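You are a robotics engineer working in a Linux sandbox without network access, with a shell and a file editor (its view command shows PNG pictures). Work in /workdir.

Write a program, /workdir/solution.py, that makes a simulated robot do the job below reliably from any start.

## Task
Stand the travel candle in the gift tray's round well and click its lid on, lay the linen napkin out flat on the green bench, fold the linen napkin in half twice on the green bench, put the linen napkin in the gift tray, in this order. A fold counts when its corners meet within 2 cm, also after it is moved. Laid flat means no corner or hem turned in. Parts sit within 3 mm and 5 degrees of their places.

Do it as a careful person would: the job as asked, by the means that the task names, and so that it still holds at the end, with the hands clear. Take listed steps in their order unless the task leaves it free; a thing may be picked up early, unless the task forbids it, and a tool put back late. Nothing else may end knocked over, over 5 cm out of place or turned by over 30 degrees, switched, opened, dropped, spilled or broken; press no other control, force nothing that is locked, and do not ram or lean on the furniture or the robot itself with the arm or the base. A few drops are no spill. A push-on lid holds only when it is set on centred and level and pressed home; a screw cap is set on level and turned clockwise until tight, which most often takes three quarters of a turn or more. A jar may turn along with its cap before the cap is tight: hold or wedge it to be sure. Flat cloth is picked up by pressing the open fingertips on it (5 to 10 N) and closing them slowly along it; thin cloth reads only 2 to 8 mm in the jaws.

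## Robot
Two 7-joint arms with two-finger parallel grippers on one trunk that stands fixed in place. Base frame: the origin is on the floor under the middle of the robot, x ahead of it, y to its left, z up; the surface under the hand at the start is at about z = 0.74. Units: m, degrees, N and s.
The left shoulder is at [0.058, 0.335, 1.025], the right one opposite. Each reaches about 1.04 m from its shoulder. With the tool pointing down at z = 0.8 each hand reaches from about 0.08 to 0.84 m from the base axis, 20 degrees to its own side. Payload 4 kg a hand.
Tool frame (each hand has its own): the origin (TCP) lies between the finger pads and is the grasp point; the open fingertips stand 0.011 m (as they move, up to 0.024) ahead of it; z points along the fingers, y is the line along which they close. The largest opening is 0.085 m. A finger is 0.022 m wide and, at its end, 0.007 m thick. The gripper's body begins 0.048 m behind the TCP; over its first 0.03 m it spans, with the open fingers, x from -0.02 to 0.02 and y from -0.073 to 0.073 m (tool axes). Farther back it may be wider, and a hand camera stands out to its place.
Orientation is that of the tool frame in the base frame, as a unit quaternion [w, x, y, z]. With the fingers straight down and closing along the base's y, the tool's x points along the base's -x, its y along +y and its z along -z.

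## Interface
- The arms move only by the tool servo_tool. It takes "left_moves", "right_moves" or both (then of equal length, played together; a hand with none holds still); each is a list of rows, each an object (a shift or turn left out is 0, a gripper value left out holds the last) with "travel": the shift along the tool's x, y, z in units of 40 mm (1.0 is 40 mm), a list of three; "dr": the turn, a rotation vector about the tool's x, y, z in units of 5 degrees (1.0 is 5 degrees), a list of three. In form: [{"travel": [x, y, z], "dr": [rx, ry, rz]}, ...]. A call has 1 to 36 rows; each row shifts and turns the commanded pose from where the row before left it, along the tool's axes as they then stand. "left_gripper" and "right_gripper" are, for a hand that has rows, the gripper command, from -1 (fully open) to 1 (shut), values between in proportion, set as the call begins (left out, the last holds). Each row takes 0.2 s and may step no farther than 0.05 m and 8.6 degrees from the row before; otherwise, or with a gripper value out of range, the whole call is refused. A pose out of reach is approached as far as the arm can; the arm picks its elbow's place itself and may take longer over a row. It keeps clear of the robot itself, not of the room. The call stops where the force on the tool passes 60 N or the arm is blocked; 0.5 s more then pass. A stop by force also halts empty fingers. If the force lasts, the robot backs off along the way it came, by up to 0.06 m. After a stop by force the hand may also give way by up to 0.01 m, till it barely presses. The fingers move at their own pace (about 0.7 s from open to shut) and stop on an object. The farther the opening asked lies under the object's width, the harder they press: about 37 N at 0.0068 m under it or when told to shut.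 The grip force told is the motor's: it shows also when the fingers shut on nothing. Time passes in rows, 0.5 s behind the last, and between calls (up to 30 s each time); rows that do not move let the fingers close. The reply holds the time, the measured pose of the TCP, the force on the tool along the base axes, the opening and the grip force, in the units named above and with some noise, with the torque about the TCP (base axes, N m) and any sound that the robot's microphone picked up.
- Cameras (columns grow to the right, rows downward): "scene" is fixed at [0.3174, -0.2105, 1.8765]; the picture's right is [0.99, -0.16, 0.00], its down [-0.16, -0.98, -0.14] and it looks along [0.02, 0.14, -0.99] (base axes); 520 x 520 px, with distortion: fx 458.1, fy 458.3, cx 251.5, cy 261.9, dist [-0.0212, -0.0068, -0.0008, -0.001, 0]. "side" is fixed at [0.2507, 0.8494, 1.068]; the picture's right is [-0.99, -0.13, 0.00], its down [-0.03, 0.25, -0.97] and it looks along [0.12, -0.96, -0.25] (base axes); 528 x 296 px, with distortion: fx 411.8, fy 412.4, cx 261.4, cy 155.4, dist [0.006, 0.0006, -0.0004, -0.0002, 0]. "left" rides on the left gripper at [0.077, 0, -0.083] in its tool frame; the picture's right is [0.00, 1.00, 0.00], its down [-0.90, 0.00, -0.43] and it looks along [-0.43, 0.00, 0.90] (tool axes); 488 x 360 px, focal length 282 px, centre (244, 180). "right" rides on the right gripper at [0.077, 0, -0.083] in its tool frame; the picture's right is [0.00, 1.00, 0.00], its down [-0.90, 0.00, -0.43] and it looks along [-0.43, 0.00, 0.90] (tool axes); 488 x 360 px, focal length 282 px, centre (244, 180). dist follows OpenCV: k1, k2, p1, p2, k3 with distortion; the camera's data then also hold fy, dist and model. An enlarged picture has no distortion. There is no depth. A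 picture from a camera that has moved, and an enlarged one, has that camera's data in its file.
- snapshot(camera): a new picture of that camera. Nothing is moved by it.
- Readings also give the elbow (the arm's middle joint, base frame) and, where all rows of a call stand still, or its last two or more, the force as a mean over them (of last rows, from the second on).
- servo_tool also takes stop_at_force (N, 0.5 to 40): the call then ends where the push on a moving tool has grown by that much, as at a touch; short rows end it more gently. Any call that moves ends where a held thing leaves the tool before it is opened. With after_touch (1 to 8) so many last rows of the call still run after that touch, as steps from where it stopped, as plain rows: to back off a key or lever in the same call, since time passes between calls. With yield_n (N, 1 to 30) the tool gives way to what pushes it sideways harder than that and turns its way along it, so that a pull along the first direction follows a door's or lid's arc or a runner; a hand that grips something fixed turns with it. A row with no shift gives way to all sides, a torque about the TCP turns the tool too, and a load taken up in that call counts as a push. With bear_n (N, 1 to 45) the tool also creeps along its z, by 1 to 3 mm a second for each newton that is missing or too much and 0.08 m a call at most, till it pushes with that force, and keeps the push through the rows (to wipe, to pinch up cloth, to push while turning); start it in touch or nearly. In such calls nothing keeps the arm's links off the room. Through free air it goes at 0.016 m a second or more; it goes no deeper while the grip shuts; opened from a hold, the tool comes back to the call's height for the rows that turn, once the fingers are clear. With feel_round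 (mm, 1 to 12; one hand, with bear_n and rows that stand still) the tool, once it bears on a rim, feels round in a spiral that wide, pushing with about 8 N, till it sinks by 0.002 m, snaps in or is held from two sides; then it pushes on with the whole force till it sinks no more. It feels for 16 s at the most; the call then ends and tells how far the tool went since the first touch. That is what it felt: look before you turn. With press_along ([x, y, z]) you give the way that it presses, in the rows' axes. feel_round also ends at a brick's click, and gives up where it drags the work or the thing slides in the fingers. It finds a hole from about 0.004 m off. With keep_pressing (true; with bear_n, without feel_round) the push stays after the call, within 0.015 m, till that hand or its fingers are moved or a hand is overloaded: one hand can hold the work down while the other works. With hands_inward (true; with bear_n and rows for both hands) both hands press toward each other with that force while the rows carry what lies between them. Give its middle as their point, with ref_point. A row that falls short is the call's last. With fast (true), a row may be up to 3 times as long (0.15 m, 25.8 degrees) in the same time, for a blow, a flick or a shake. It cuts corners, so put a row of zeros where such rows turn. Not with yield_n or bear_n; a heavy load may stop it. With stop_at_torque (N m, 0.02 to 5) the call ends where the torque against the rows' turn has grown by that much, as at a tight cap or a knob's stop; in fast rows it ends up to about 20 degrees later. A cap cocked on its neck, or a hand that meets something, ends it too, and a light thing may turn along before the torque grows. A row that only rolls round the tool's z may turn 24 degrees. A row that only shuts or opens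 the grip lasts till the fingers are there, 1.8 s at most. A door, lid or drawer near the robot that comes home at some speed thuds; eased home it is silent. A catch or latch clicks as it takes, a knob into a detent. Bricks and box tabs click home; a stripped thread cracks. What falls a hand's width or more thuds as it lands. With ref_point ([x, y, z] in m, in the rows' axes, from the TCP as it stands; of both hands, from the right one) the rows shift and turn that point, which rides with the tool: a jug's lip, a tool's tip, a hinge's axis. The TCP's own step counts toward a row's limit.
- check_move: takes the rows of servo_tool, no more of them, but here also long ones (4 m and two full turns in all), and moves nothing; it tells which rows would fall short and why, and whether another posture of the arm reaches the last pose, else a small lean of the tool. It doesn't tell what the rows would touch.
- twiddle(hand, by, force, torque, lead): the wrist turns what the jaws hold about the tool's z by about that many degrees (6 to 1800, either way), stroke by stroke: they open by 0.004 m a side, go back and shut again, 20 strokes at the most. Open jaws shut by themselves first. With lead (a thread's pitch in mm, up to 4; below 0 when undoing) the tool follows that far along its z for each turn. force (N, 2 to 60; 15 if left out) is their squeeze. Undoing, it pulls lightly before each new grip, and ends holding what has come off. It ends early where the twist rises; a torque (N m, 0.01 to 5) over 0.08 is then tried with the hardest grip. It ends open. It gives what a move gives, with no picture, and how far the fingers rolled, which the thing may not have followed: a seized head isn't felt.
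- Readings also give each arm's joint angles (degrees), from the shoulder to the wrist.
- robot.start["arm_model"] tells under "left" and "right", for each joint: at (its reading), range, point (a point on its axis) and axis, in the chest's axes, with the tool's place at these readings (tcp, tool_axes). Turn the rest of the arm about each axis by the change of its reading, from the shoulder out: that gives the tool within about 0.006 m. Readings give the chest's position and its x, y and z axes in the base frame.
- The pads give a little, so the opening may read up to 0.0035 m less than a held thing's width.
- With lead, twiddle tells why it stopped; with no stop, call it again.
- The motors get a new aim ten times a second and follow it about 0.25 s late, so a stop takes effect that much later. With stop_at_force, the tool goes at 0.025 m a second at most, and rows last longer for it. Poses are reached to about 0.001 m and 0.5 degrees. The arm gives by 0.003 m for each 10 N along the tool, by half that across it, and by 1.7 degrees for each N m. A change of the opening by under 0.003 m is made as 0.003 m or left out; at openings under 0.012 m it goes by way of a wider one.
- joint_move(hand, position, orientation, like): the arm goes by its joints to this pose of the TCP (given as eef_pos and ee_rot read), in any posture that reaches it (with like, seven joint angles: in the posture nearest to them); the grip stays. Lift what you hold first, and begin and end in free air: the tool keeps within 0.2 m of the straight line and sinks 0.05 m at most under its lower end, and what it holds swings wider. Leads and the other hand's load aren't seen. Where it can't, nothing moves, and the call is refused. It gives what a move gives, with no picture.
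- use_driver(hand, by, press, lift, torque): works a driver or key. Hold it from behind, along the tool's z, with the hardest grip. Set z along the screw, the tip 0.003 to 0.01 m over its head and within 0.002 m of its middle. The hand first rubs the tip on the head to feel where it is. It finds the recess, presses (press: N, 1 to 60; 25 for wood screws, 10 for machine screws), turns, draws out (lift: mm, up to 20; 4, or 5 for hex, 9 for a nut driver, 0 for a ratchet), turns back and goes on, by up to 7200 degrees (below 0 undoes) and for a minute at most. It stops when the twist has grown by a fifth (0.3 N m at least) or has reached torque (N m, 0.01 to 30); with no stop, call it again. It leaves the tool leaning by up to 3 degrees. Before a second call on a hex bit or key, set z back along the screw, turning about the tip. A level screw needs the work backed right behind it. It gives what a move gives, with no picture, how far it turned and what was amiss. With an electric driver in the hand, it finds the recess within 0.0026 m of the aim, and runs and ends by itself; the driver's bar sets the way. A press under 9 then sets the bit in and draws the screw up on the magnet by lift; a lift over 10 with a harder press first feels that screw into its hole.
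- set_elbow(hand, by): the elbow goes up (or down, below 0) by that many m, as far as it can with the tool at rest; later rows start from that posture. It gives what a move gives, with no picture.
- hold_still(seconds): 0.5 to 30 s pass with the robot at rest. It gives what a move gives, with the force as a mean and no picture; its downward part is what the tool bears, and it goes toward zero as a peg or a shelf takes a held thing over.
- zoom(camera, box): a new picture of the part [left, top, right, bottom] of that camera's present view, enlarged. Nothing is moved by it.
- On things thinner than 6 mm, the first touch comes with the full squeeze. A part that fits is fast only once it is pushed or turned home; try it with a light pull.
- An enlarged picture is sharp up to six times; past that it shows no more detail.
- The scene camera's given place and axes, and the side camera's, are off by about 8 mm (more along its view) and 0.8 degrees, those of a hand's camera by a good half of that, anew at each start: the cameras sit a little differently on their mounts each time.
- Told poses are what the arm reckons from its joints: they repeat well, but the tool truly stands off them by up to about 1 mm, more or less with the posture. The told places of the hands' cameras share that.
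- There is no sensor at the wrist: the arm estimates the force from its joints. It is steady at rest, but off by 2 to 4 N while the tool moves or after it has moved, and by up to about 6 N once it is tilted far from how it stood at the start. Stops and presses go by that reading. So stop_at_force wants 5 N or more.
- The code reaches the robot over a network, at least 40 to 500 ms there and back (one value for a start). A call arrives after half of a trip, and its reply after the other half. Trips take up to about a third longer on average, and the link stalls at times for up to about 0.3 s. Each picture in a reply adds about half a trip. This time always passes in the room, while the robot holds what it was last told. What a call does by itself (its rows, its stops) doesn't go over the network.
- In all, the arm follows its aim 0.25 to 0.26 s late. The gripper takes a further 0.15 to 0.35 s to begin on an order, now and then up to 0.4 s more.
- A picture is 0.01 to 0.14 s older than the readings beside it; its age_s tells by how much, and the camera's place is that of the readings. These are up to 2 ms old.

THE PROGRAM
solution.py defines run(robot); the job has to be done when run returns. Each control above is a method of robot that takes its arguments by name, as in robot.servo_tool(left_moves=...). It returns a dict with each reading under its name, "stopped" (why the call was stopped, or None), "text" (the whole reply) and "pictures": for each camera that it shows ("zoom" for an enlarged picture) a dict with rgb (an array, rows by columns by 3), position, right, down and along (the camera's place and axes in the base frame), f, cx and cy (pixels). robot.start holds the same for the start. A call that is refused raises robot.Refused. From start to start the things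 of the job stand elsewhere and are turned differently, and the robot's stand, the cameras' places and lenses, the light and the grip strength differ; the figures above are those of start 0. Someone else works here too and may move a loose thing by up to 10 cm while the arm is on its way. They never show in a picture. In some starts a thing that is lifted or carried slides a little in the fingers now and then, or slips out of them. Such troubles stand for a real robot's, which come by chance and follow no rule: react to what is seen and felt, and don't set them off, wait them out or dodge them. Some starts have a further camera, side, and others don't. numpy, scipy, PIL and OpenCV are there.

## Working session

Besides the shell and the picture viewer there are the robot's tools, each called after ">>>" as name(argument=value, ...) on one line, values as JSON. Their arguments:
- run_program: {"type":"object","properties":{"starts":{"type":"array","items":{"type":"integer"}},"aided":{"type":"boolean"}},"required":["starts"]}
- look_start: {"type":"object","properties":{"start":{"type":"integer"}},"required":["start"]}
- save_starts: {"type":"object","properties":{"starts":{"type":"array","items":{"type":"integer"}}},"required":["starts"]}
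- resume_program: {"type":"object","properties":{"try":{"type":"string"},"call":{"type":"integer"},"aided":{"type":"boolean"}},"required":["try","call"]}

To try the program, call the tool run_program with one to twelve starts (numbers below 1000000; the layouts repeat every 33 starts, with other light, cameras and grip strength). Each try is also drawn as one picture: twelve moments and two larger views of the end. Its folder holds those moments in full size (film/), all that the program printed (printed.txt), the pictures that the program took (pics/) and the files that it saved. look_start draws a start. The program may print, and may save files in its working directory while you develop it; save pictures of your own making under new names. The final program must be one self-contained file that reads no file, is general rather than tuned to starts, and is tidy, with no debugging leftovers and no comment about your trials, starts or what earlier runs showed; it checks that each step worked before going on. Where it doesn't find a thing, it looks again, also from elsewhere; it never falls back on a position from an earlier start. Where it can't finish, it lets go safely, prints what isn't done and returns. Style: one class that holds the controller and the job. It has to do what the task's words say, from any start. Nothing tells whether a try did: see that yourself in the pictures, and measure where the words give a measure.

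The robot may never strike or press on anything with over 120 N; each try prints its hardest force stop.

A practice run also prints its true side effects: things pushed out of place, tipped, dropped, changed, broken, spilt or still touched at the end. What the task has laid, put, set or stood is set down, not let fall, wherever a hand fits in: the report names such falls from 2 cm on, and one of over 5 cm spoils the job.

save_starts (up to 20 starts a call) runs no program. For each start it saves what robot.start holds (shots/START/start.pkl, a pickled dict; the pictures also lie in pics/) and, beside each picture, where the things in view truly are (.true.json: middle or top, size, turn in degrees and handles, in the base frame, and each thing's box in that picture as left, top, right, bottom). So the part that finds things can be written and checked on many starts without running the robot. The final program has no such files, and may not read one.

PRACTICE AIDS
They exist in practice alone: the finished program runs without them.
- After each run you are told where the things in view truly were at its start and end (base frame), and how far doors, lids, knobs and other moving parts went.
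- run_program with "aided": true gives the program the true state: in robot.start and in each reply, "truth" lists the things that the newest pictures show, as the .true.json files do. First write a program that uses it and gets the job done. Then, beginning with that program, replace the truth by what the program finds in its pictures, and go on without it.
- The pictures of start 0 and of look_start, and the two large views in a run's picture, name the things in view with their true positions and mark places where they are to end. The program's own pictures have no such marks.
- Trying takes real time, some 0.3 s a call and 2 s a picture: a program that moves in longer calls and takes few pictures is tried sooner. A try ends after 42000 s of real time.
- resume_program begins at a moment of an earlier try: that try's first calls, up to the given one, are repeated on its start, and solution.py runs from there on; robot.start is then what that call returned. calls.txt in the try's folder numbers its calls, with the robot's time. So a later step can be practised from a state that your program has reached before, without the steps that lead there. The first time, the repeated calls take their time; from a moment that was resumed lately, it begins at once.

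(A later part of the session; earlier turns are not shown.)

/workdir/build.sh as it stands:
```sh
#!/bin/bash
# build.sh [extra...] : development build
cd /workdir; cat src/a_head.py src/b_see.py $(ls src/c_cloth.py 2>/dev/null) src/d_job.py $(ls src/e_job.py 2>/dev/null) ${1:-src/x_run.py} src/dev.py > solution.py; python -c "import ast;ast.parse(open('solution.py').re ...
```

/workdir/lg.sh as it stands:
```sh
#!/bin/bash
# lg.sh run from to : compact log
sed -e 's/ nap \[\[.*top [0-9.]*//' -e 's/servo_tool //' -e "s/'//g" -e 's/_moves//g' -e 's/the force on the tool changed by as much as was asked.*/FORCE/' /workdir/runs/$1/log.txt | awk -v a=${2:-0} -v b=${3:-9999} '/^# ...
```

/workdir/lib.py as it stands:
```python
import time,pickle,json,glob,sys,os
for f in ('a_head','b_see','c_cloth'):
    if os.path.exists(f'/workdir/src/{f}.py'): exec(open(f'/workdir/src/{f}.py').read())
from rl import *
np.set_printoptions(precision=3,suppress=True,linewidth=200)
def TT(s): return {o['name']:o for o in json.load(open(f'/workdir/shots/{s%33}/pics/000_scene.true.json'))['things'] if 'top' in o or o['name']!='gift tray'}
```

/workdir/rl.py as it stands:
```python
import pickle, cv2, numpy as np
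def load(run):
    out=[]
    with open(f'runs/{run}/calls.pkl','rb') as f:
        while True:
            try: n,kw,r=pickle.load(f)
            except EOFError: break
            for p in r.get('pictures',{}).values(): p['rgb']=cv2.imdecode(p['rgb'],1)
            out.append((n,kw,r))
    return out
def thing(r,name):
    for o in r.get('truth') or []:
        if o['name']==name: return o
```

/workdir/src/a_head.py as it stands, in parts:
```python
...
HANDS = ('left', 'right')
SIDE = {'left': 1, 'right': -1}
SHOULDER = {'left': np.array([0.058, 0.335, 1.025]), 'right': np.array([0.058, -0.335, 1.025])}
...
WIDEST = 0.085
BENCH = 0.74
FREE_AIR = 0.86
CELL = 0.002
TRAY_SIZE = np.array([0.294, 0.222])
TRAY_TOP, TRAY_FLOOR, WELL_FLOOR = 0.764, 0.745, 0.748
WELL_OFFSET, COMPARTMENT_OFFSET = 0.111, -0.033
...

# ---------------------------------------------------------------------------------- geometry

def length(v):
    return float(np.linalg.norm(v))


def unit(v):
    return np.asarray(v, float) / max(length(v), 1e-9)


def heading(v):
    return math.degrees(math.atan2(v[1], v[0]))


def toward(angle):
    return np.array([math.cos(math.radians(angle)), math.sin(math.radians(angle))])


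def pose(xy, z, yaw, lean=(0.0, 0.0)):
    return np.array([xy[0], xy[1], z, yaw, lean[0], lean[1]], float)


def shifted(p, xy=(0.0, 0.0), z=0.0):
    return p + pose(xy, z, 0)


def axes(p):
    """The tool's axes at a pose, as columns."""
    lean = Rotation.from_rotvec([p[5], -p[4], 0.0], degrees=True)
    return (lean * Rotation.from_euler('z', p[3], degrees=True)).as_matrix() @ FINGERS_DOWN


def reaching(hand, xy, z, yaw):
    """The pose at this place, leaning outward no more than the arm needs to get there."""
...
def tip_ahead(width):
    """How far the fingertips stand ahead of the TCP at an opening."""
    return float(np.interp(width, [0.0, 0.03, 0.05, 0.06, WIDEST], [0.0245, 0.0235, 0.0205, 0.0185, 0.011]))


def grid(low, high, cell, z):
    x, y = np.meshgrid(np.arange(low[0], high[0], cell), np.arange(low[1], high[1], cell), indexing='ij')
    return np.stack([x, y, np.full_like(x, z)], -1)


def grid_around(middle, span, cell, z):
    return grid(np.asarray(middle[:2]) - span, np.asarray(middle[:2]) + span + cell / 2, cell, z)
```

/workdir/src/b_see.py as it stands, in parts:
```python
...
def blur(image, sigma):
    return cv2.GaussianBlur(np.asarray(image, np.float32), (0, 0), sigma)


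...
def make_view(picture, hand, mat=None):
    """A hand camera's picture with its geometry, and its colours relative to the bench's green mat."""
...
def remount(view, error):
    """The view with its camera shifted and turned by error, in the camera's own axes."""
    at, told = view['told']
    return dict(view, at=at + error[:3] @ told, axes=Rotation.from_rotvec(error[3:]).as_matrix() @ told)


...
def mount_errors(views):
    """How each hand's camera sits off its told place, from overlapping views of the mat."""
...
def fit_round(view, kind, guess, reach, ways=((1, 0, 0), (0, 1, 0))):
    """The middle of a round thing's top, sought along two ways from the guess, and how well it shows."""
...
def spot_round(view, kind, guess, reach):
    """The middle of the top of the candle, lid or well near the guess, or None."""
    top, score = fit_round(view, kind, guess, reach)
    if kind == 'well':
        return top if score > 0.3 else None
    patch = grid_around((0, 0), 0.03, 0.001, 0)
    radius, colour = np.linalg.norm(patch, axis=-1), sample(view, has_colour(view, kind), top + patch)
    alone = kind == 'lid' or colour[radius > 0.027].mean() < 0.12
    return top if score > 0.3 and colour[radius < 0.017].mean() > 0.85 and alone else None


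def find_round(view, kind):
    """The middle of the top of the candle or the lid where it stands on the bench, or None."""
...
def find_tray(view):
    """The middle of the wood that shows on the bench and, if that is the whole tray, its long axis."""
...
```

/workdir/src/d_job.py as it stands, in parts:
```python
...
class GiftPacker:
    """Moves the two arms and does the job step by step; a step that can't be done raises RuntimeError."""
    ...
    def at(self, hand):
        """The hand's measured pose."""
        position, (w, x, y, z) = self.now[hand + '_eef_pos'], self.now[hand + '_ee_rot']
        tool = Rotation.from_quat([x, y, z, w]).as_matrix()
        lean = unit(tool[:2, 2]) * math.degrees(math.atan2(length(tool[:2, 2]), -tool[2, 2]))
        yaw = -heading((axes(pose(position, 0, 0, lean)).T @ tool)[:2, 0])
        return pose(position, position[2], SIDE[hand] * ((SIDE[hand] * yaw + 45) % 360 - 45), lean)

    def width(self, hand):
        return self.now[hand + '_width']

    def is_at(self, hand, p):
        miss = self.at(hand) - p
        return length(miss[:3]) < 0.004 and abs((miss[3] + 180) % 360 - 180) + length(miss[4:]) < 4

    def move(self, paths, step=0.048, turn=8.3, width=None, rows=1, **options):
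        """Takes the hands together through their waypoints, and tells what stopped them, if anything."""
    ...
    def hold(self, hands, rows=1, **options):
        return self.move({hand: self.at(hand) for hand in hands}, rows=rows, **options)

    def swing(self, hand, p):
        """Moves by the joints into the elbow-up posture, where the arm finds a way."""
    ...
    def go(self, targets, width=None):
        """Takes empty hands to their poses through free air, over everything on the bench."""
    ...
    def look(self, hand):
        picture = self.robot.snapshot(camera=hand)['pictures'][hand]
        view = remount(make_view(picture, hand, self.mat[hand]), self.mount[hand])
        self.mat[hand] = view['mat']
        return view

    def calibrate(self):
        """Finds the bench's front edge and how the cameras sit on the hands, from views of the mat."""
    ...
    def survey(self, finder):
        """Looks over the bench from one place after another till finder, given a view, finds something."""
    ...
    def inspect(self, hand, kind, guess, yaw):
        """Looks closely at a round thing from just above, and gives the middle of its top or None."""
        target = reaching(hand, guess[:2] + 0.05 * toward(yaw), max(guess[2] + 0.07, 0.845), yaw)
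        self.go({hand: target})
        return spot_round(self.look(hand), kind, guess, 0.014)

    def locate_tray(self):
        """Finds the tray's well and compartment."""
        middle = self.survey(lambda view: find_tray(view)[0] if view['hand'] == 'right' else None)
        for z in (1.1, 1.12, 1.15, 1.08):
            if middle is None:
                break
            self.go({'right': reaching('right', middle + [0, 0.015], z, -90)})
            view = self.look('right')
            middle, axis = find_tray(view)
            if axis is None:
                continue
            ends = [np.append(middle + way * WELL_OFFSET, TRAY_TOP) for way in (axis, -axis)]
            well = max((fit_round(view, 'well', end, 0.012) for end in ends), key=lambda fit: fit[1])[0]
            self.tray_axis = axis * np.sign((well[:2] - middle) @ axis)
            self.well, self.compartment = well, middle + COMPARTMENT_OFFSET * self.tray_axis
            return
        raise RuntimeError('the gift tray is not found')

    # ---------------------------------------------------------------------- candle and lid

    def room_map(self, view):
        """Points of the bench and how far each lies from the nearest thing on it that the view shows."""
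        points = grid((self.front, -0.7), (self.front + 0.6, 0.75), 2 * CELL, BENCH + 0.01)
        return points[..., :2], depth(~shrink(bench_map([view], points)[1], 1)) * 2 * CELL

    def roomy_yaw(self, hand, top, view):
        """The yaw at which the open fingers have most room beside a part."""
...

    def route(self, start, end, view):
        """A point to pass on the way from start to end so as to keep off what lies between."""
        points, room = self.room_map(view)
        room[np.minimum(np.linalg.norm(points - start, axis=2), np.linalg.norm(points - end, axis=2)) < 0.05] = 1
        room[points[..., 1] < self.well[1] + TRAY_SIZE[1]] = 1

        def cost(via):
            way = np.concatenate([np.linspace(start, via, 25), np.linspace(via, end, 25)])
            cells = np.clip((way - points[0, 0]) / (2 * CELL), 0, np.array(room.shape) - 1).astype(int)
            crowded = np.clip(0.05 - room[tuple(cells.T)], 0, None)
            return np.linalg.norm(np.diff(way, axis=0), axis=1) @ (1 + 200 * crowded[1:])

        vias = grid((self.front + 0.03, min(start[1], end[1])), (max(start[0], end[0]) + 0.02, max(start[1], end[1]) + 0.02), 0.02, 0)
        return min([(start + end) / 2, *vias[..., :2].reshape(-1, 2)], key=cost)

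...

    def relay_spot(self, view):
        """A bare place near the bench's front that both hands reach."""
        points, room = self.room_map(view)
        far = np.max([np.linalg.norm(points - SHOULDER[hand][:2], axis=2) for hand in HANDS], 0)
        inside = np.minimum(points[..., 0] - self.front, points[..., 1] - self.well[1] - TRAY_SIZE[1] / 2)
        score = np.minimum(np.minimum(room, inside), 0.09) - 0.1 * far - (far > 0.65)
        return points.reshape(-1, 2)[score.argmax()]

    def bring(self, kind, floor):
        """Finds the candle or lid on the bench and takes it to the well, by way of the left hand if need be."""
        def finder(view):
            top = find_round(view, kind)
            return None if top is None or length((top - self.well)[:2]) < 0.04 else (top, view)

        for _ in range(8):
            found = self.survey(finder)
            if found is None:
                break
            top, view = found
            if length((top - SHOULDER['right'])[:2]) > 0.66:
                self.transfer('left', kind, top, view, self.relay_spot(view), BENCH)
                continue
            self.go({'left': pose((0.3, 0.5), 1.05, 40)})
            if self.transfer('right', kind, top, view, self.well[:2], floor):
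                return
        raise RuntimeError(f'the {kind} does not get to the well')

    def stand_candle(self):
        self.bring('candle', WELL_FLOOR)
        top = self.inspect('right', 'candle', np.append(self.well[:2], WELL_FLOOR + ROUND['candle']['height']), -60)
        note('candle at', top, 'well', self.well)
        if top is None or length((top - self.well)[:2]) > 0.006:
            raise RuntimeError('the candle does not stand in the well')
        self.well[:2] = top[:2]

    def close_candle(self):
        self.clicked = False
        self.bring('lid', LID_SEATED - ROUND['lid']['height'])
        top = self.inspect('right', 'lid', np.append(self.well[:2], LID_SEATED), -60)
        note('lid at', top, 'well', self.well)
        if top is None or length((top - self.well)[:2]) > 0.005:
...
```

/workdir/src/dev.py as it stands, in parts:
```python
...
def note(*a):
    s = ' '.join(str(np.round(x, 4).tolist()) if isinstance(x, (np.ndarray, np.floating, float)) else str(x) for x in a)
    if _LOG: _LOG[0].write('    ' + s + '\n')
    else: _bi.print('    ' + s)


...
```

```bash
cd /workdir; ./lg.sh 006_start5 56 112 190; ./lg.sh 006_start16 56 80 190
```

```text
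#56 {right: 1, fast: True} real 4 t=80.1 | r [0.4689, 0.1855, 0.8458] F[-1.9, -0.8, 0.6] w0.0764 g0.0
#57 snapshot {camera: right} real 1 dle [0.44, -0.33, 0.768] tilt 0 lid [0.422, 0.201, 0.746] tilt 0
#58 {right: 2} real 2 t=81.2 | r [0.4201, 0.1999, 0.7865] F[-2.0, 0.2, 0.6] w0.0764 g0.1
#59 {right: 6, stop_at_force: 12} real 3 t=82.9 | r [0.4195, 0.2, 0.7617] F[-1.8, -0.3, 0.9] w0.0764 g0.0
#60 snapshot {camera: right} real 1 dle [0.44, -0.33, 0.768] tilt 0 lid [0.422, 0.201, 0.746] tilt 0
#61 {right: 1, right_gripper: -0.082} real 7 t=85.7 | r [0.4194, 0.2, 0.762] F[-1.8, -0.2, 0.9] w0.054 g30.0
#62 snapshot {camera: right} real 1 dle [0.44, -0.33, 0.768] tilt 0 lid [0.422, 0.2, 0.746] tilt 0
#63 {right: 25} real 16 t=91.6 | r [0.4699, -0.3824, 0.8349] F[-2.1, 0.3, 0.7] w0.054 g30.3
#64 snapshot {camera: right} real 1 dle [0.457, -0.394, 0.768] tilt 0 lid [0.471, -0.384, 0.819] tilt 1
#65 {right: 24} real 16 t=97.2 | r [0.4214, 0.2006, 0.7943] F[-1.9, 1.2, 1.4] w0.054 g29.7
#66 {right: 10, stop_at_force: 6} real 7 t=100.2 | r [0.4202, 0.2003, 0.762] F[-2.2, 0.2, 1.6] w0.054 g29.8 || stopped in row 10 (right hand): FORCE
#67 {right: 1, right_gripper: -0.788} real 2 t=101.3 | r [0.4202, 0.2003, 0.762] F[-2.4, 0.5, 1.0] w0.076 g0.0
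#68 {right: 3} real 2 t=102.5 | r [0.42, 0.2, 0.8599] F[-1.7, -1.1, 1.6] w0.076 g0.1
#69 {left: 7, right: 7, fast: True, left_gripper: -1.0, right_gripper: -1.0} real 4 t=104.7 | l [0.4017, 0.2502, 1.1008] F[1.2, 0.1, 0.8] w0.0853 g0.1 | r [0.403, -0.1995, 1.1001] F[-2.8, -0
#70 snapshot {camera: left} real 1 dle [0.457, -0.394, 0.768] tilt 0 lid [0.423, 0.2, 0.746] tilt 0
#71 {left: 4, fast: True} real 3 t=106.5 | l [0.3, 0.4997, 1.0487] F[-1.4, 0.6, 0.0] w0.0853 g0.0
#72 {right: 7, fast: True, right_gripper: -0.788} real 4 t=109.3 | r [0.4228, 0.2006, 0.8614] F[-1.5, 0.7, 1.6] w0.076 g0.1
#73 {right: 1, fast: True} real 2 t=110.1 | r [0.4678, 0.1844, 0.8455] F[-2.3, 2.4, 1.7] w0.076 g0.0
#74 snapshot {camera: right} real 1 dle [0.457, -0.394, 0.768] tilt 0 lid [0.423, 0.2, 0.746] tilt 0
#75 {right: 2} real 3 t=112.0 | r [0.422, 0.1978, 0.7855] F[-1.6, 0.5, 2.0] w0.076 g0.1
#76 {right: 5, stop_at_force: 12} real 2 t=113.5 | r [0.4224, 0.199, 0.7611] F[-1.1, 0.6, 0.2] w0.076 g0.0
#77 snapshot {camera: right} real 1 dle [0.457, -0.394, 0.768] tilt 0 lid [0.423, 0.2, 0.746] tilt 0
#78 {right: 1, right_gripper: -0.082} real 3 t=115.4 | r [0.4225, 0.1991, 0.7615] F[-1.1, 0.5, 0.3] w0.054 g29.9
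#79 snapshot {camera: right} real 1 dle [0.457, -0.394, 0.768] tilt 0 lid [0.422, 0.2, 0.746] tilt 0
#80 {right: 26} real 13 t=121.3 | r [0.4689, -0.3832, 0.8341] F[-1.1, -0.1, 0.3] w0.054 g29.3
#81 snapshot {camera: right} real 1 dle [0.457, -0.394, 0.768] tilt 0 lid [0.469, -0.383, 0.819] tilt 0
#82 {right: 25} real 14 t=127.0 | r [0.4234, 0.1997, 0.7928] F[-2.5, 1.0, 0.6] w0.054 g29.8
#83 {right: 9, stop_at_force: 6} real 7 t=129.7 | r [0.4219, 0.1994, 0.7612] F[-1.1, -0.5, 2.0] w0.054 g29.5 || stopped in row 9 (right hand): FORCE
#84 {right: 1, right_gripper: -0.788} real 3 t=131.4 | r [0.4219, 0.1994, 0.7612] F[-1.1, -0.5, 1.8] w0.076 g0.0
#85 {right: 3} real 2 t=132.8 | r [0.4225, 0.1997, 0.8608] F[-1.3, 0.5, 2.1] w0.076 g0.0
#86 {left: 7, right: 7, fast: True, left_gripper: -1.0, right_gripper: -1.0} real 4 t=135.5 | l [0.4008, 0.251, 1.0991] F[-0.5, -0.1, 0.3] w0.0853 g0.0 | r [0.3995, -0.1999, 1.0994] F[-2.2, 
#87 snapshot {camera: left} real 1 dle [0.457, -0.394, 0.768] tilt 0 lid [0.422, 0.2, 0.746] tilt 0
#88 {left: 4, fast: True} real 4 t=138.2 | l [0.3001, 0.4984, 1.0503] F[0.8, -1.1, 1.1] w0.0853 g0.0
#89 {right: 7, fast: True, right_gripper: -0.788} real 4 t=140.2 | r [0.4217, 0.2, 0.8611] F[-0.9, 1.3, 1.2] w0.076 g0.0
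#90 {right: 1, fast: True} real 2 t=141.8 | r [0.4682, 0.1836, 0.8448] F[-2.4, 0.0, 1.6] w0.076 g0.1
#91 snapshot {camera: right} real 1 dle [0.457, -0.394, 0.768] tilt 0 lid [0.422, 0.2, 0.746] tilt 0
#92 {right: 2} real 2 t=142.8 | r [0.4212, 0.1994, 0.7877] F[-1.4, -0.1, 1.4] w0.076 g0.1
#93 {right: 6, stop_at_force: 12} real 4 t=145.4 | r [0.4208, 0.1991, 0.761] F[-3.1, -1.0, 0.8] w0.076 g0.1
#94 snapshot {camera: right} real 1 dle [0.457, -0.394, 0.768] tilt 0 lid [0.422, 0.2, 0.746] tilt 0
#95 {right: 1, right_gripper: -0.082} real 4 t=147.4 | r [0.4206, 0.199, 0.7608] F[-2.3, 1.9, 0.5] w0.054 g29.6
#96 snapshot {camera: right} real 1 dle [0.457, -0.394, 0.768] tilt 0 lid [0.422, 0.199, 0.746] tilt 0
#97 {right: 26} real 13 t=153.3 | r [0.467, -0.3844, 0.8322] F[-1.8, 0.8, 2.9] w0.054 g29.6
#98 snapshot {camera: right} real 1 dle [0.457, -0.394, 0.768] tilt 0 lid [0.468, -0.385, 0.817] tilt 0
#99 {right: 25} real 14 t=159.0 | r [0.4199, 0.1999, 0.7905] F[-2.7, 1.5, 0.3] w0.054 g29.4
#100 {right: 9, stop_at_force: 6} real 7 t=161.4 | r [0.4211, 0.1985, 0.7607] F[-2.8, 0.1, 4.0] w0.054 g30.0
#101 {right: 1, right_gripper: -0.788} real 3 t=162.5 | r [0.4207, 0.1979, 0.7575] F[-1.5, 1.1, 1.6] w0.076 g0.0
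#102 {right: 3} real 2 t=163.8 | r [0.4215, 0.1981, 0.8608] F[-2.4, 0.4, 1.5] w0.076 g0.1
#103 {left: 7, right: 7, fast: True, left_gripper: -1.0, right_gripper: -1.0} real 5 t=166.7 | l [0.4021, 0.2514, 1.0988] F[1.0, 1.1, 0.7] w0.0853 g0.0 | r [0.4029, -0.1996, 1.1004] F[-1.5, 
#104 snapshot {camera: left} real 1 dle [0.457, -0.394, 0.768] tilt 0 lid [0.422, 0.199, 0.746] tilt 0
#105 {left: 4, fast: True} real 4 t=169.2 | l [0.3014, 0.4986, 1.0488] F[0.7, 1.6, -0.6] w0.0853 g0.1
#106 {right: 7, fast: True, right_gripper: -0.788} real 4 t=171.2 | r [0.4198, 0.1992, 0.8608] F[-2.3, 0.4, 0.4] w0.076 g0.0
#107 {right: 1, fast: True} real 3 t=172.7 | r [0.4683, 0.1825, 0.846] F[-1.2, 1.0, 1.7] w0.076 g0.2
#108 snapshot {camera: right} real 1 dle [0.457, -0.394, 0.768] tilt 0 lid [0.422, 0.199, 0.746] tilt 0
#109 {right: 2} real 4 t=174.6 | r [0.421, 0.1971, 0.7856] F[-2.1, 1.0, 1.2] w0.076 g0.0
#110 {right: 5, stop_at_force: 12} real 4 t=176.2 | r [0.4211, 0.1978, 0.7614] F[-1.7, 0.3, 1.3] w0.076 g0.1
#111 snapshot {camera: right} real 1 dle [0.457, -0.394, 0.768] tilt 0 lid [0.422, 0.199, 0.746] tilt 0
#112 {right: 1, right_gripper: -0.082} real 7 t=178.2 | r [0.4206, 0.1977, 0.7609] F[-2.2, 0.2, 1.7] w0.054 g30.1
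#56 {right: 2} real 2 t=94.3 | r [0.4838, -0.484, 0.8566] F[0.8, -0.7, -1.3] w0.0763 g0.1
#57 {right: 1, fast: True} real 2 t=95.2 | r [0.5136, -0.5293, 0.8572] F[0.1, -0.4, -2.6] w0.0763 g0.0
#58 snapshot {camera: right} real 1 dle [0.483, -0.485, 0.768] tilt 0 lid [0.495, -0.01, 0.746] tilt 0
    candle at [0.4841, -0.4876, 0.788] well [0.4893, -0.4856, 0.764]
#59 {left: 6, right: 6, fast: True, left_gripper: -1.0, right_gripper: -1.0} real 5 t=98.2 | l [0.4607, 0.2507, 1.1005] F[1.5, -1.0, 0.9] w0.0852 g0.0 | r [0.4614, -0.2, 1.0999] F[1.7, 0.8, 
#60 snapshot {camera: left} real 2 dle [0.483, -0.485, 0.768] tilt 0 lid [0.495, -0.01, 0.746] tilt 0
#61 {left: 5, fast: True} real 5 t=101.1 | l [0.3007, 0.499, 1.0508] F[1.1, -1.1, 0.3] w0.0852 g0.0
#62 {right: 5, fast: True, right_gripper: -0.788} real 3 t=103.0 | r [0.495, -0.0095, 0.8593] F[-1.0, 0.4, -0.8] w0.0763 g0.0
#63 {right: 1, fast: True} real 1 t=103.9 | r [0.5427, -0.0279, 0.8456] F[0.3, 0.1, -0.5] w0.0763 g0.1
#64 snapshot {camera: right} real 1 dle [0.483, -0.485, 0.768] tilt 0 lid [0.495, -0.01, 0.746] tilt 0
#65 {right: 2} real 2 t=105.3 | r [0.4971, -0.0122, 0.7869] F[0.6, -0.7, -1.4] w0.0763 g0.0
#66 {right: 6, stop_at_force: 12} real 3 t=107.2 | r [0.4962, -0.0126, 0.7609] F[0.4, -0.4, -0.7] w0.0763 g0.0
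#67 snapshot {camera: right} real 1 dle [0.483, -0.485, 0.768] tilt 0 lid [0.495, -0.01, 0.746] tilt 0
#68 {right: 1, right_gripper: -0.082} real 4 t=109.5 | r [0.4963, -0.0126, 0.7617] F[0.7, -0.5, 0.1] w0.0541 g36.5
#69 snapshot {camera: right} real 2 dle [0.483, -0.485, 0.768] tilt 0 lid [0.495, -0.012, 0.746] tilt 0
#70 {right: 22} real 18 t=115.7 | r [0.5156, -0.5392, 0.8331] F[0.1, 0.3, -1.0] w0.0532 g35.3
#71 snapshot {camera: right} real 2 dle [0.483, -0.485, 0.768] tilt 0 lid [0.515, -0.538, 0.819] tilt 1
#72 snapshot {camera: right} real 1 dle [0.483, -0.485, 0.768] tilt 0 lid [0.515, -0.538, 0.819] tilt 1
    slid [0.0021, -0.0036, -0.0022] end [0.4835, -0.4874, 0.788]
#73 {right: 3} real 4 t=117.7 | r [0.4811, -0.4835, 0.814] F[0.8, 0.5, -0.1] w0.0532 g34.9
#74 {right: 7, stop_at_force: 7} real 4 t=119.3 | r [0.4813, -0.4838, 0.8082] F[-0.5, 0.6, -0.9] w0.0532 g34.4 || stopped in row 5 (right hand): FORCE
#75 {right: 1, right_gripper: -0.788} real 3 t=120.8 | r [0.4814, -0.4838, 0.8083] F[-0.5, 0.6, -0.8] w0.0763 g0.0
#76 {right: 2} real 2 t=122.1 | r [0.4808, -0.4835, 0.8599] F[1.0, 1.8, -1.5] w0.0763 g0.0
#77 {right: 1, fast: True} real 2 t=123.0 | r [0.5088, -0.5319, 0.8594] F[0.3, 0.9, 0.6] w0.0763 g0.1
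#78 snapshot {camera: right} real 1 dle [0.483, -0.485, 0.768] tilt 0 lid [0.48, -0.481, 0.79] tilt 18
    lid at [0.4803, -0.4834, 0.79] well [0.4841, -0.4876, 0.764]
    Traceback (most recent call last):
  File "solution.py", line 693, in run
    _run(r)
    ~~~~^^^
  File "solution.py", line 624, in run
    job.close_candle()
    ~~~~~~~~~~~~~~~~^^
  File "solution.py", line 605, in close_candle
    raise RuntimeError(the lid does not lie on the candle)
RuntimeError: the lid does not lie on the candle
```

```bash
cd /workdir; cat > t2.py <<'E'
from lib import *
def fr(r,h):
    w,x,y,z=r[h+'_ee_rot']; return np.array(r[h+'_eef_pos']),Rotation.from_quat([x,y,z,w]).as_matrix()
for run in sorted(glob.glob('runs/00[56]*')):
    C=load(run[5:]); last=C[0][2]; prev={}
    out=[]
    for k,(n,kw,r) in enumerate(C):
        if 'time_s' in r:
            last=r
            if kw.get('bear_n') or kw.get('stop_at_force'): prev={}
        elif n=='snapshot':
            h=kw['camera']; w=last[h+'_width']
            nm='travel candle' if abs(w-.0487)<.002 else 'travel candle lid' if abs(w-.054)<.002 else None
            if nm and thing(r,nm):
                p,R=fr(last,h); off=R.T@(np.array(thing(r,nm)['centre'])-p)*1000
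                if (h,nm) in prev and np.abs(off-prev[h,nm]).max()>2.2: out.append((k,h[0],nm[-3:],(off-prev[h,nm]).round(1).tolist(),thing(r,nm)['tilt']))
                prev[h,nm]=off
            else: prev={}
    print(run[5:],out,[ (k,l) for k,(n,kw,r) in enumerate(C) for l in r.get('text','').split('\n') if 'thud' in l])
E
python t2.py
```

```text
005_start1 [] [(83, 'heard: thud')]
005_start10 [] []
005_start15 [] []
005_start17 [(98, 'r', 'lid', [0.4, 0.4, -6.6], 0)] []
005_start2 [] []
005_start20 [] []
005_start21 [(35, 'l', 'dle', [-0.6, 0.5, 6.2], 0)] [(52, 'heard: thud')]
005_start26 [] []
005_start40 [] []
005_start45 [] [(64, 'heard: thud')]
005_start49 [] []
005_start63 [] []
006_start1 [] []
006_start13 [] []
006_start14 [] []
006_start16 [] []
006_start19 [] []
006_start22 [] []
006_start23 [] []
006_start26 [] []
006_start28 [] []
006_start40 [] []
006_start5 [] []
006_start6 [] []
```

```bash
cd /workdir; python - <<'E'
s=open('src/d_job.py').read()
a=s.index("    def locate_tray(self):"); b=s.index("    # ---------------------------------------------------------------------- candle and lid")
s=s[:a]+'''    def locate_tray(self):
        """Finds the tray's well and compartment."""
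        middle = self.survey(lambda view: find_tray(view)[0] if view['hand'] == 'right' else None)
        for z in (1.1, 1.12, 1.15, 1.08):
            if middle is None:
                break
            self.go({'right': reaching('right', middle + [0, 0.015], z, -90)})
            view = self.look('right')
            middle, axis = find_tray(view)
            if axis is None:
                continue
            if self.tray_axis is None:
                self.tray_axis = max(axis, -axis, key=lambda way: fit_round(
                    view, 'well', np.append(middle + WELL_OFFSET * way, TRAY_TOP), 0.012)[1])
            self.tray_axis = axis * np.sign(self.tray_axis @ axis)
            self.well = middle + WELL_OFFSET * self.tray_axis
            self.compartment = middle + COMPARTMENT_OFFSET * self.tray_axis
            return
        raise RuntimeError('the gift tray is not found')

'''+s[b:]
a=s.index("    def route(self"); 
s=s[:a]+'''    def relay_spot(self, view):
        """A bare place near the bench's front that both hands reach."""
        points, room = self.room_map(view)
        far = np.max([np.linalg.norm(points - SHOULDER[hand][:2], axis=2) for hand in HANDS], 0)
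        inside = np.minimum(points[..., 0] - self.front, points[..., 1] - self.well[1] - TRAY_SIZE[1] / 2)
        score = np.minimum(np.minimum(room, inside), 0.09) - 0.1 * far - (far > 0.65)
        return points.reshape(-1, 2)[score.argmax()]

    def route(self, start, end, view):
        """Points of a short way over the bench from start to end that keeps off what lies between."""
        points, room = self.room_map(view)
        room[np.linalg.norm(points - start, axis=2) < 0.05] = 1
        room[points[..., 1] < self.well[1] + TRAY_SIZE[1]] = 1

        def cost(way):
            cells = np.clip((way - points[0, 0]) / (2 * CELL), 0, np.array(room.shape) - 1).astype(int)
            crowded = np.clip(0.05 - room[tuple(cells.T)], 0, None)
            return np.linalg.norm(np.diff(way, axis=0), axis=1) @ (1 + 200 * crowded[1:])

        low, high = np.minimum(start, end), np.maximum(start, end) + 0.02
        vias = [(start + end) / 2, *grid((self.front + 0.03, low[1]), high, 0.02, 0)[..., :2].reshape(-1, 2)]
        return min((np.vstack([np.linspace(start, via, 25), np.linspace(via, end, 25)]) for via in vias), key=cost)

    def holds(self, hand, kind):
        return abs(self.width(hand) - ROUND[kind]['width']) < 0.004 and self.now[hand + '_grasp_force'] > 5

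    def let_go(self, hand):
        for _ in range(2):
            if self.width(hand) < 0.07:
                self.hold([hand], width=0.076)
        self.move({hand: shifted(self.at(hand), z=max(0.0, FREE_AIR - self.at(hand)[2]))})

    def pick(self, hand, kind, guess, yaw):
        """Grips the candle or lid by its sides, and gives the middle of its top in the tool's axes, or None."""
        shape = ROUND[kind]
        self.go({hand: reaching(hand, guess, FREE_AIR, yaw)}, 0.076)
        top = self.inspect(hand, kind, guess, yaw)
        if top is None:
            return None
        grip = reaching(hand, top, top[2] - shape['height'] + shape['tips'] + tip_ahead(shape['width']), yaw)
        self.move({hand: shifted(grip, z=top[2] + 0.035 - grip[2])})
        self.move({hand: grip}, 0.005, stop_at_force=12)
        between = spot_round(self.look(hand), kind, top, 0.008)
        if self.is_at(hand, grip) and between is not None and length(between - top) < 0.005:
            self.hold([hand], width=shape['width'] - 0.008)
            if self.holds(hand, kind):
                return axes(grip).T @ (top - self.at(hand)[:3]) * [1, 0, 1]
        self.let_go(hand)
        return None

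    def carry(self, hand, kind, held, way, yaw):
        """Carries the held part low along the way, and higher near the well; tells whether it got there."""
        here, lift = self.at(hand), held[2] + ROUND[kind]['height']
        feet = np.interp(np.linalg.norm(way - self.well, axis=1), [0.08, 0.14], [ROUND[kind]['over'], TRAY_TOP + 0.008])
        path = [pose(xy, foot + lift, turn, here[4:])
                for xy, foot, turn in zip(way, feet, np.interp(range(len(way)), [10, 40], [here[3], yaw]))]
        self.move({hand: path}, 0.035)
        return self.holds(hand, kind) and self.is_at(hand, path[-1])

    def set_down(self, hand, kind, held, xy, floor, rim):
        """Lowers the held part onto the floor at xy; where it lands on a rim instead, feels round for the way in."""
        p, tool = self.at(hand), axes(self.at(hand))
        seen = fit_round(self.look(hand), kind, p[:3] + tool @ held, 0.012, [tool[:, 2], np.zeros(3)])[0]
        slid = (seen - p[:3]) @ tool[:, 2] - held[2]
        foot = tool @ (held + [0, 0, slid if abs(slid) > 0.003 else 0]) - [0, 0, ROUND[kind]['height']]
        down = pose(xy - foot[:2], floor - foot[2], p[3], p[4:])
        misses = grid_around((0, 0), 0.006, 0.0003, 0)[..., :2]
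        belief = np.exp(-(misses ** 2).sum(-1) / (2 * 0.0015 ** 2))
        for _ in range(12):
            aim = shifted(down, misses.reshape(-1, 2)[blur(belief, 3).argmax()])
            over = shifted(aim, z=rim - floor + 0.006)
            self.move({hand: [pose(self.at(hand), max(over[2], self.at(hand)[2]), p[3], p[4:]),
                              pose(over, max(over[2], self.at(hand)[2]), p[3], p[4:]), over]}, 0.02, rows=2)
            self.move({hand: shifted(aim, z=-0.008)}, 0.002, stop_at_force=6)
            note('slid', slid, 'aim', aim - down, 'at', self.at(hand) - down)
            if not self.holds(hand, kind):
                return False
            if rim == floor or self.at(hand)[2] - down[2] < (rim - floor) / 2:
                return True
            belief[np.linalg.norm(misses - (self.at(hand) - down)[:2], axis=-1) < 0.0012] *= 0.1
        return False

    def transfer(self, hand, kind, top, view, to_well):
        """Takes the candle or lid from where it is to the well, or to a place where the right hand gets it."""
        shape, yaw = ROUND[kind], SIDE[hand] * 60
        held = self.pick(hand, kind, top, self.roomy_yaw(hand, top, view))
        if held is None:
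            return False
        if to_well and self.carry(hand, kind, held, self.route(top[:2], self.well + 0.06 * toward(yaw), view), yaw):
            self.move({hand: shifted(self.at(hand), z=max(0.0, 0.835 - self.at(hand)[2]))})
            seat = spot_round(self.look(hand), shape['seat'], np.append(self.well, shape['rim']), 0.012)
            if seat is not None:
                self.well = seat[:2]
                if self.set_down(hand, kind, held, self.well, shape['floor'], shape['rim']):
                    self.let_go(hand)
                    return True
        if self.holds(hand, kind):
            spot = self.relay_spot(view)
            self.carry(hand, kind, held, self.route(self.at(hand)[:2], spot, view), yaw)
            if self.holds(hand, kind):
                self.set_down(hand, kind, held, self.at(hand)[:2], BENCH, BENCH)
        self.let_go(hand)
        return False

    def bring(self, kind):
        """Finds the candle or lid and sets it in its place at the well, by way of the left hand if need be."""
        def finder(view):
            top = find_round(view, kind)
            return None if top is None else (top, view)

        for _ in range(8):
            found = self.survey(finder)
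            if found is None:
                break
            top, view = found
            if length((top - SHOULDER['right'])[:2]) > 0.66:
                self.transfer('left', kind, top, view, False)
                continue
            self.go({'left': pose((0.3, 0.5), 1.05, 40)})
            if not self.transfer('right', kind, top, view, True):
                self.locate_tray()
                continue
            top = self.inspect('right', kind, np.append(self.well, ROUND[kind]['floor'] + ROUND[kind]['height']), -60)
            note(kind, 'at', top, 'well', self.well)
            if top is not None and length(top[:2] - self.well) < 0.005:
                self.well = top[:2] if kind == 'candle' else self.well
                return
            if top is not None:
                self.transfer('right', kind, top, view, False)
        raise RuntimeError(f'the {kind} does not get to its place')

    def stand_candle(self):
        self.bring('candle')

    def close_candle(self):
        self.clicked = False
        self.bring('lid')
        seated = pose(self.well, ROUND['lid']['floor'] + ROUND['lid']['height'] + tip_ahead(0), -60)
        self.go({'right': shifted(seated, z=0.025)}, 0)
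        self.hold(['right'], width=0)
        for deeper in (0.0, 0.0015, 0.003):
            self.move({'right': shifted(seated, z=-0.005)}, 0.003, stop_at_force=8)
            self.hold(['right'], 8, bear_n=45)
            if deeper and not self.clicked:
                self.move({'right': shifted(self.at('right'), z=-deeper)}, rows=3)
            home = self.clicked or deeper == 0.003 and self.at('right')[2] < seated[2]
            self.move({'right': shifted(seated, z=0.03)})
            if home:
                return
        raise RuntimeError('the lid does not click on')

'''
open('src/d_job.py','w').write(s)
s=open('src/a_head.py').read()
a=s.index("TRAY_TOP, TRAY_FLOOR"); b=s.index("# ---------------------------------------------------------------------------------- geometry")
s=s[:a]+'''TRAY_TOP, TRAY_FLOOR = 0.764, 0.745
WELL_OFFSET, COMPARTMENT_OFFSET = 0.111, -0.033
# Round things. radius, far_drop, contrast: the edge that the camera follows. width, height: the size.
# tips: how high over its foot the fingertips take it. seat: what it goes on or into. floor, rim, over:
# the height of its foot when it is seated, when it is caught on the seat's rim, and when it is carried there.
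ROUND = {
    'candle': {'radius': 0.023, 'far_drop': 0.005, 'contrast': 0.4, 'width': 0.049, 'height': 0.040, 'tips': 0.0225,
               'seat': 'well', 'floor': 0.748, 'rim': TRAY_TOP, 'over': 0.78},
    'lid': {'radius': 0.0257, 'far_drop': 0.0, 'contrast': 0.4, 'width': 0.054, 'height': 0.012, 'tips': 0.0015,
            'seat': 'candle', 'floor': 0.778, 'rim': 0.788, 'over': 0.805},
    'well': {'radius': 0.026, 'far_drop': 0.0, 'contrast': 0.25},
}


'''+s[b:]
open('src/a_head.py','w').write(s)
E
./build.sh; cat > t2.py <<'E'
from lib import *
import re
# accuracy of the close looks in run 006
for run in sorted(glob.glob('runs/006*')):
    C=load(run[5:]); last=C[0][2]
    V=[];mat={}
    for k in range(3,17):
        if C[k][0]=='snapshot':
            h=C[k][1]['camera']; V.append(make_view(C[k][2]['pictures'][h],h,mat.get(h))); mat[h]=V[-1]['mat']
    M=mount_errors(V); out=run[9:]
    for k,(n,kw,r) in enumerate(C[:100]):
        if 'time_s' in r: last=r
        elif n=='snapshot':
            h=kw['camera']; p=np.array(last[h+'_eef_pos'])
            if not .825<p[2]<.865: continue
            v=remount(make_view(r['pictures'][h],h,mat[h]),M[h]); tool=v['axes']
            fw=unit(-np.append(tool[1][:2],0)); sd=np.append(tool[0][:2],0)
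            T={}
            for kind,nm in (('candle','travel candle'),('lid','travel candle lid')):
                o=thing(r,nm)
                if o and o['tilt']<2: T[kind]=np.array(o['centre'])+[0,0,ROUND[kind]['height']/2]
            if 'candle' in T and 'lid' in T and length((T['lid']-T['candle'])[:2])<.01: del T['candle']
            tr=[o for o in r['truth'] if o['name']=='gift tray' and 'top' in o]
            if tr and not ('candle' in T and abs(T['candle'][2]-.788)<.002) and 'lid' not in T or tr and last[h+'_width']<.05 and last[h+'_width']>.04:
                T['well']=np.append(np.array(tr[0]['top'][:2])-.1435*toward(tr[0]['yaw']+90),.764)
            for kind,t in T.items():
                if .035<length((t-p)[:2])<.07:
                    f,sc=fit_round(v,kind,t,.008); out+=f' {kind[0]}{h[0]}({-(f-t)@fw*1000:.1f},{(f-t)@sd*1000:.1f};{sc:.1f})'
    print(out)
E
python t2.py
```

```text
start1 cl(0.8,0.5;0.8) cr(-0.2,1.0;0.8) wr(-2.0,0.2;1.0) wr(-2.1,0.3;1.0) cr(-0.8,1.4;0.8) ll(1.0,1.1;1.0) lr(-0.8,1.6;1.0) cr(-0.4,1.6;0.8) cr(-0.4,1.6;0.8) lr(-2.0,1.8;0.7)
start13 cr(1.5,0.1;0.8) wr(-0.3,0.2;1.0) wr(-0.5,0.3;1.0) cr(1.6,0.7;0.8)
start14 cl(-0.6,-1.0;0.8) cr(0.7,0.9;0.8) wr(-1.4,0.4;1.0) wr(-1.4,0.4;1.0) cr(1.1,0.7;0.8)
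start16 cl(1.9,-1.0;0.8) cr(2.2,-1.4;0.8) wr(0.1,-1.0;1.0) wr(0.4,-1.4;1.0) cr(2.7,-0.5;0.8) lr(2.0,-1.4;1.0) cr(2.3,-0.9;0.7) cr(2.4,-0.7;0.8) cr(3.4,-0.1;0.4)
start19 cr(0.6,0.0;0.8) wr(-0.6,-0.6;1.0) wr(-1.0,-0.6;1.0) cr(0.3,-0.2;0.8) lr(0.0,0.4;1.0) cr(0.4,0.2;0.8) cr(0.3,0.1;0.8) lr(-0.7,1.1;0.8)
start22 cl(1.2,0.6;0.8) cr(0.8,0.1;0.8) wr(-1.8,-1.1;1.0) wr(-1.8,-0.8;1.0) cr(0.2,-0.1;0.8) lr(-1.3,0.1;1.0) cr(0.5,-0.3;0.8) cr(0.0,0.0;0.8) lr(-0.5,-0.2;0.8)
start23 cr(1.3,0.0;0.8) wr(-0.8,-0.7;1.0) wr(-0.7,-0.5;1.0) cr(1.0,0.1;0.8) ll(-1.0,1.2;1.0) lr(-0.1,0.4;1.0) cr(0.7,0.0;0.7) cr(0.5,0.1;0.7) lr(0.5,0.9;0.8)
start26 cl(0.8,-0.1;0.8) cr(1.6,0.4;0.8) wr(-1.1,-0.3;1.0) wr(-1.3,-0.2;1.0)
start28 cl(1.0,-0.8;0.8) cr(1.8,-0.2;0.8) wr(-0.8,-0.2;1.0) wr(-0.4,0.0;1.0) cr(0.6,0.6;0.8)
start40 cl(1.0,0.9;0.8) cr(-0.1,1.5;0.8) wr(-2.7,0.4;1.0) wr(-2.7,0.2;1.0) cr(-0.4,1.4;0.8) ll(0.7,0.8;1.0) lr(-1.1,1.3;1.0) lr(-1.0,0.9;1.0)
start5 cl(1.0,0.5;0.8) cr(-0.6,-1.3;0.8) wr(-1.6,-2.1;1.0) wr(-1.9,-1.7;1.0) cr(0.2,-1.3;0.8) lr(-1.3,-1.6;1.0) lr(-1.1,-1.7;1.0) lr(-1.0,-1.2;1.0)
start6 cr(0.1,-2.5;0.7) wr(-1.2,-2.1;1.0) wr(-1.1,-2.4;1.0) cr(1.0,-1.5;0.8) ll(-1.0,0.2;1.0) lr(-0.5,-2.1;1.0) cr(0.6,-1.3;0.8) cr(0.5,-1.5;0.8) lr(0.3,-1.1;0.8)
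```

```bash
cd /workdir; python - <<'E'
s=open('src/a_head.py').read()
a=s.index("# Round things."); b=s.index("# ---------------------------------------------------------------------------------- geometry")
s=s[:a]+'''# Round things. radius, far_drop, contrast: the edge that the camera follows; bias: how much too far away
# shading makes it look. width, height: the size. tips: how high over its foot the fingertips take it.
# seat: what it goes on or into. floor, rim, over: the height of its foot when it is seated, when it is
# caught on the seat's rim, and when it is carried over the seat.
ROUND = {
    'candle': {'radius': 0.023, 'far_drop': 0.005, 'contrast': 0.4, 'bias': 0.0008, 'width': 0.049, 'height': 0.040,
               'tips': 0.0225, 'seat': 'well', 'floor': 0.748, 'rim': TRAY_TOP, 'over': 0.78},
    'lid': {'radius': 0.0257, 'far_drop': 0.0, 'contrast': 0.4, 'bias': -0.0004, 'width': 0.054, 'height': 0.012,
            'tips': 0.0015, 'seat': 'candle', 'floor': 0.778, 'rim': 0.788, 'over': 0.805},
    'well': {'radius': 0.026, 'far_drop': 0.0, 'contrast': 0.25, 'bias': -0.001},
}


'''+s[b:]
open('src/a_head.py','w').write(s)
s=open('src/b_see.py').read()
s=s.replace("""    top, score = fit_round(view, kind, guess, reach)
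    if kind == 'well':""","""    top, score = fit_round(view, kind, guess, reach)
    top[:2] -= ROUND[kind]['bias'] * unit((top - view['at'])[:2])
    if kind == 'well':""")
open('src/b_see.py','w').write(s)
E
./build.sh
```

```text
(no output)
```

```bash
cd /workdir; cat > src/e_job.py <<'E'
    # ------------------------------------------------------------------------------ napkin

    def touching(self, hand, xy, yaw, height=0.0, opening=0.0):
        """The pose that puts the fingertips at this height over a point of the bench."""
        p = reaching(hand, xy, BENCH + height + 0.024, yaw)
        tool = axes(p)
        tips = tool[:, 2] * tip_ahead(opening)
        return pose(xy - tips[:2], BENCH + height - tips[2] + 0.011 * abs(tool[2, 0]), yaw, p[4:])

    def cloth_yaw(self, hand, closing):
        """The yaw that closes the jaws along a direction, with the camera on the far or outer side."""
        return SIDE[hand] * ((SIDE[hand] * (heading(closing) + 90) - 140) % 180 + 140)

    def pinch(self, spots, opening=0.03, bear=True):
        """Pinches up the cloth at each hand's (point, yaw), and tells whether every hand has it."""
        self.go({h: self.touching(h, xy, yaw, 0.008, opening) for h, (xy, yaw) in spots.items()}, opening)
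        if bear:
            self.hold(spots, 2, bear_n=7)
            self.hold(spots, 2, bear_n=7, width=0)
        else:
            self.move({h: self.touching(h, xy, yaw, -0.0015, opening) for h, (xy, yaw) in spots.items()})
            self.hold(spots, width=0)
        return all(self.width(h) > 0.0008 for h in spots)

E
cat > src/x_cloth1.py <<'E'

def run(robot):
    job = GiftPacker(robot)
    job.calibrate()
    note('mount', job.mount, 'front', job.front)
    job.locate_tray()
    job.stand_candle()
    job.close_candle()
    robot.parts = False
    seed = int(robot.start['left_eef_pos'][0] * 1e4)
    bear, fold_h, two = seed % 2 == 0, (0.13, 0.09)[seed // 2 % 2], seed // 4 % 2
    note('VARIANT bear', bear, 'fold_h', fold_h)

    def truth():
        robot.snapshot(camera='scene')
        o = robot.thing('linen napkin')
        return np.array(o['own_corners']), np.array(o['centre']), o['lies_open']

    def overhead(hand, xy, h):
        p = reaching(hand, xy - [0.06, 0], BENCH + h - 0.1, SIDE[hand] * 180)
        if length(p[4:]) < 12: p[4:] = [12, 0]
        return p

    def both_look(x):
        job.go({h: reaching(h, (x, yc + SIDE[h] * 0.13), 1.03, SIDE[h] * 270) for h in HANDS}, WIDEST)
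        job.look('left'); job.look('right')

    x0 = max(job.front + 0.04, 0.36)
    yc = max(job.well[1] + 0.111 + 0.21, 0.0)
    C, mid, _ = truth()
    job.go({'right': pose((0.36, -0.3), 1.0, -60)}, WIDEST)
    job.swing('right', pose((0.4, -0.3), 1.0, -200))
    job.swing('left', overhead('left', mid[:2], 0.35)); job.look('left')
    for d in (-0.12, 0.12):
        job.go({'left': overhead('left', mid[:2] + [0, d], 0.33)}); job.look('left')
    a = int(np.argmax([length((c - mid)[:2]) - 3 * (c[2] - 0.741) for c in C]))
    inward = unit((mid - C[a])[:2])
    spot = C[a][:2] + 0.02 * inward
    out = spot - SHOULDER['left'][:2]
    closing = inward if length(out) < 0.71 else np.array([-out[1], out[0]])
    note('corner', a, C[a], 'closing', closing)
    if not job.pinch({'left': (spot, job.cloth_yaw('left', closing))}, bear=bear):
        note('EMPTY'); return
    start = np.array([max(x0 - 0.08, 0.3), yc - 0.05]); way = toward(40)
    job.move({'left': [shifted(job.at('left'), z=0.12), job.touching('left', start + [0.05, 0.1], 230, 0.40), job.touching('left', start, 230, 0.45)]}, 0.048)
    truth(); job.look('left')
    job.move({'left': [job.touching('left', start + 0.08 * way, 230, 0.36), job.touching('left', start + 0.46 * way, 230, 0.03)]}, 0.04)
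    job.go({'right': overhead('right', start + 0.18 * way, 0.42)}, WIDEST); job.look('right'); job.look('left')
    C, mid, _ = truth()
    axis = unit((C[(a + 2) % 4] - C[a])[:2]); across = np.array([-axis[1], axis[0]])
    b = max(((a + 1) % 4, (a + 3) % 4), key=lambda k: abs((C[k] - C[a])[:2] @ across) - 2 * (C[k][2] - 0.741))
    inward = unit(unit((C[a] - C[b])[:2]) + unit((C[(a + 2) % 4] - C[b])[:2]))
    note('second', b, C[b], inward)
    if not job.pinch({'right': (C[b][:2] + 0.02 * inward, job.cloth_yaw('right', inward))}, bear=bear):
        note('EMPTY'); return

    def pair(x, half, h):
        return {k: job.touching(k, np.array([x, yc + SIDE[k] * half]), SIDE[k] * 270, h) for k in HANDS}

    def path(*steps):
        return {k: [s[k] for s in steps] for k in HANDS}

    for attempt in range(2):
        xs = x0 - 0.09
        job.move(path({k: shifted(job.at(k), z=0.1) for k in HANDS}, pair(xs + 0.05, 0.12, 0.33), pair(xs, 0.12, 0.34)))
        job.move(pair(xs, 0.17, 0.34), 0.002, stop_at_force=5)
        half = length((job.at('left') - job.at('right'))[:2]) / 2
        note('half', half)
        truth(); job.look('left')
        half -= 0.003
        job.move(path(pair(xs + 0.06, half, 0.27), pair(xs + 0.37, half, 0.03), pair(xs + 0.39, half, 0.006)), 0.035)
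        job.hold(HANDS, width=0.04)
        job.move(path({k: shifted(job.at(k), (0.01, 0), 0.03) for k in HANDS}))
        both_look(x0 + 0.15)
        C, mid, flat = truth()
        sides = np.linalg.norm(C - np.roll(C, 1, 0), axis=1)
        note('sides', sides, flat)
        order = np.argsort(C[:, 0]); near, far = (C[k][np.argsort(-C[k][:, 1])][:, :2] for k in (order[:2], order[2:]))
        ahead = unit((far - near).sum(0)); left = unit(near[0] - near[1] + far[0] - far[1])
        spots = {h: (near[i] + 0.014 * ahead - SIDE[h] * 0.016 * left, job.cloth_yaw(h, ahead)) for i, h in enumerate(HANDS)}
        if flat > 0.88: break
        if attempt or not job.pinch(spots, bear=bear): return
    if not job.pinch(spots, bear=bear):
        note('EMPTY'); return
    truth(); job.look('left')
    ends = {h: far[i] - 0.035 * ahead - SIDE[h] * 0.016 * left for i, h in enumerate(HANDS)}
    job.move({h: [job.touching(h, spots[h][0] + t * (ends[h] - spots[h][0]), spots[h][1], z)
                  for t, z in ((0.1, 0.045), (0.4, fold_h), (0.6, fold_h), (0.9, 0.045), (1, 0.01))] for h in HANDS}, 0.03)
    truth(); job.look('left')
    job.hold(HANDS, width=0.05)
    job.move(path({k: shifted(job.at(k), (0.0, 0), 0.04) for k in HANDS}))
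    both_look(x0 + 0.22)
    C, mid, flat = truth()
    order = np.argsort(-C[:, 1]); L, R = C[order[:2]][:, :2], C[order[2:]][:, :2]
    note('FOLD1 gaps', L[0] - L[1], R[0] - R[1])
    left = unit(L.mean(0) - R.mean(0)); ahead = np.array([left[1], -left[0]])
    spot = L.mean(0) - 0.07 * ahead - 0.014 * left
    end = R.mean(0) - 0.07 * ahead + 0.035 * left
    yaw = job.cloth_yaw('left', left)
    job.move({'right': pose((0.4, -0.33), 1.0, -200)}, 0.07, 18, fast=True)
    if not job.pinch({'left': (spot, yaw)}, bear=bear):
        note('EMPTY'); return
    truth(); job.look('left')
    job.move({'left': [job.touching('left', spot + t * (end - spot), yaw, z)
                       for t, z in ((0.1, 0.045), (0.4, fold_h), (0.6, fold_h), (0.9, 0.05), (1, 0.016))]}, 0.03)
    truth(); job.look('left')
    job.hold(['left'], width=0.05)
    job.move({'left': shifted(job.at('left'), z=0.05)})
    job.go({'left': overhead('left', end + 0.06 * left, 0.3)}, WIDEST); job.look('left')
    C, mid, flat = truth()
    note('FOLD2 corners', C - C.mean(0))
    if np.ptp(C[:, 1]) > 0.06: return
    job.move({'left': pose((0.4, 0.35), 1.0, 200)}, 0.07, 18, fast=True)
    spot = C.mean(0)[:2] - (0.07 if two else 0.03) * ahead + 0.016 * left
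    yaw = job.cloth_yaw('right', left)
    if not job.pinch({'right': (spot, yaw)}, 0.045, bear=True):
        note('EMPTY'); return
    truth(); job.look('right')
    end = job.compartment + [0 if two else 0.04, -0.06]
    job.move({'right': [job.touching('right', spot + [0, 0.03], yaw, 0.1), job.touching('right', spot, yaw, 0.21), job.touching('right', end + [0, 0.14], -180, 0.21)]}, 0.035)
    truth(); job.look('right')
    job.move({'right': [job.touching('right', end + [0, 0.12], -180, 0.14), job.touching('right', end, -180, 0.02)]}, 0.03)
    job.hold(['right'], width=0.04)
    job.move({'right': shifted(job.at('right'), z=0.06)})
    job.go({'right': overhead('right', job.compartment, 0.3)}, WIDEST); job.look('right')
    C, mid, flat = truth()
    note('TRAY corners', C - C.mean(0), mid, job.compartment)
E
./build.sh src/x_cloth1.py
```

```text
(no output)
```

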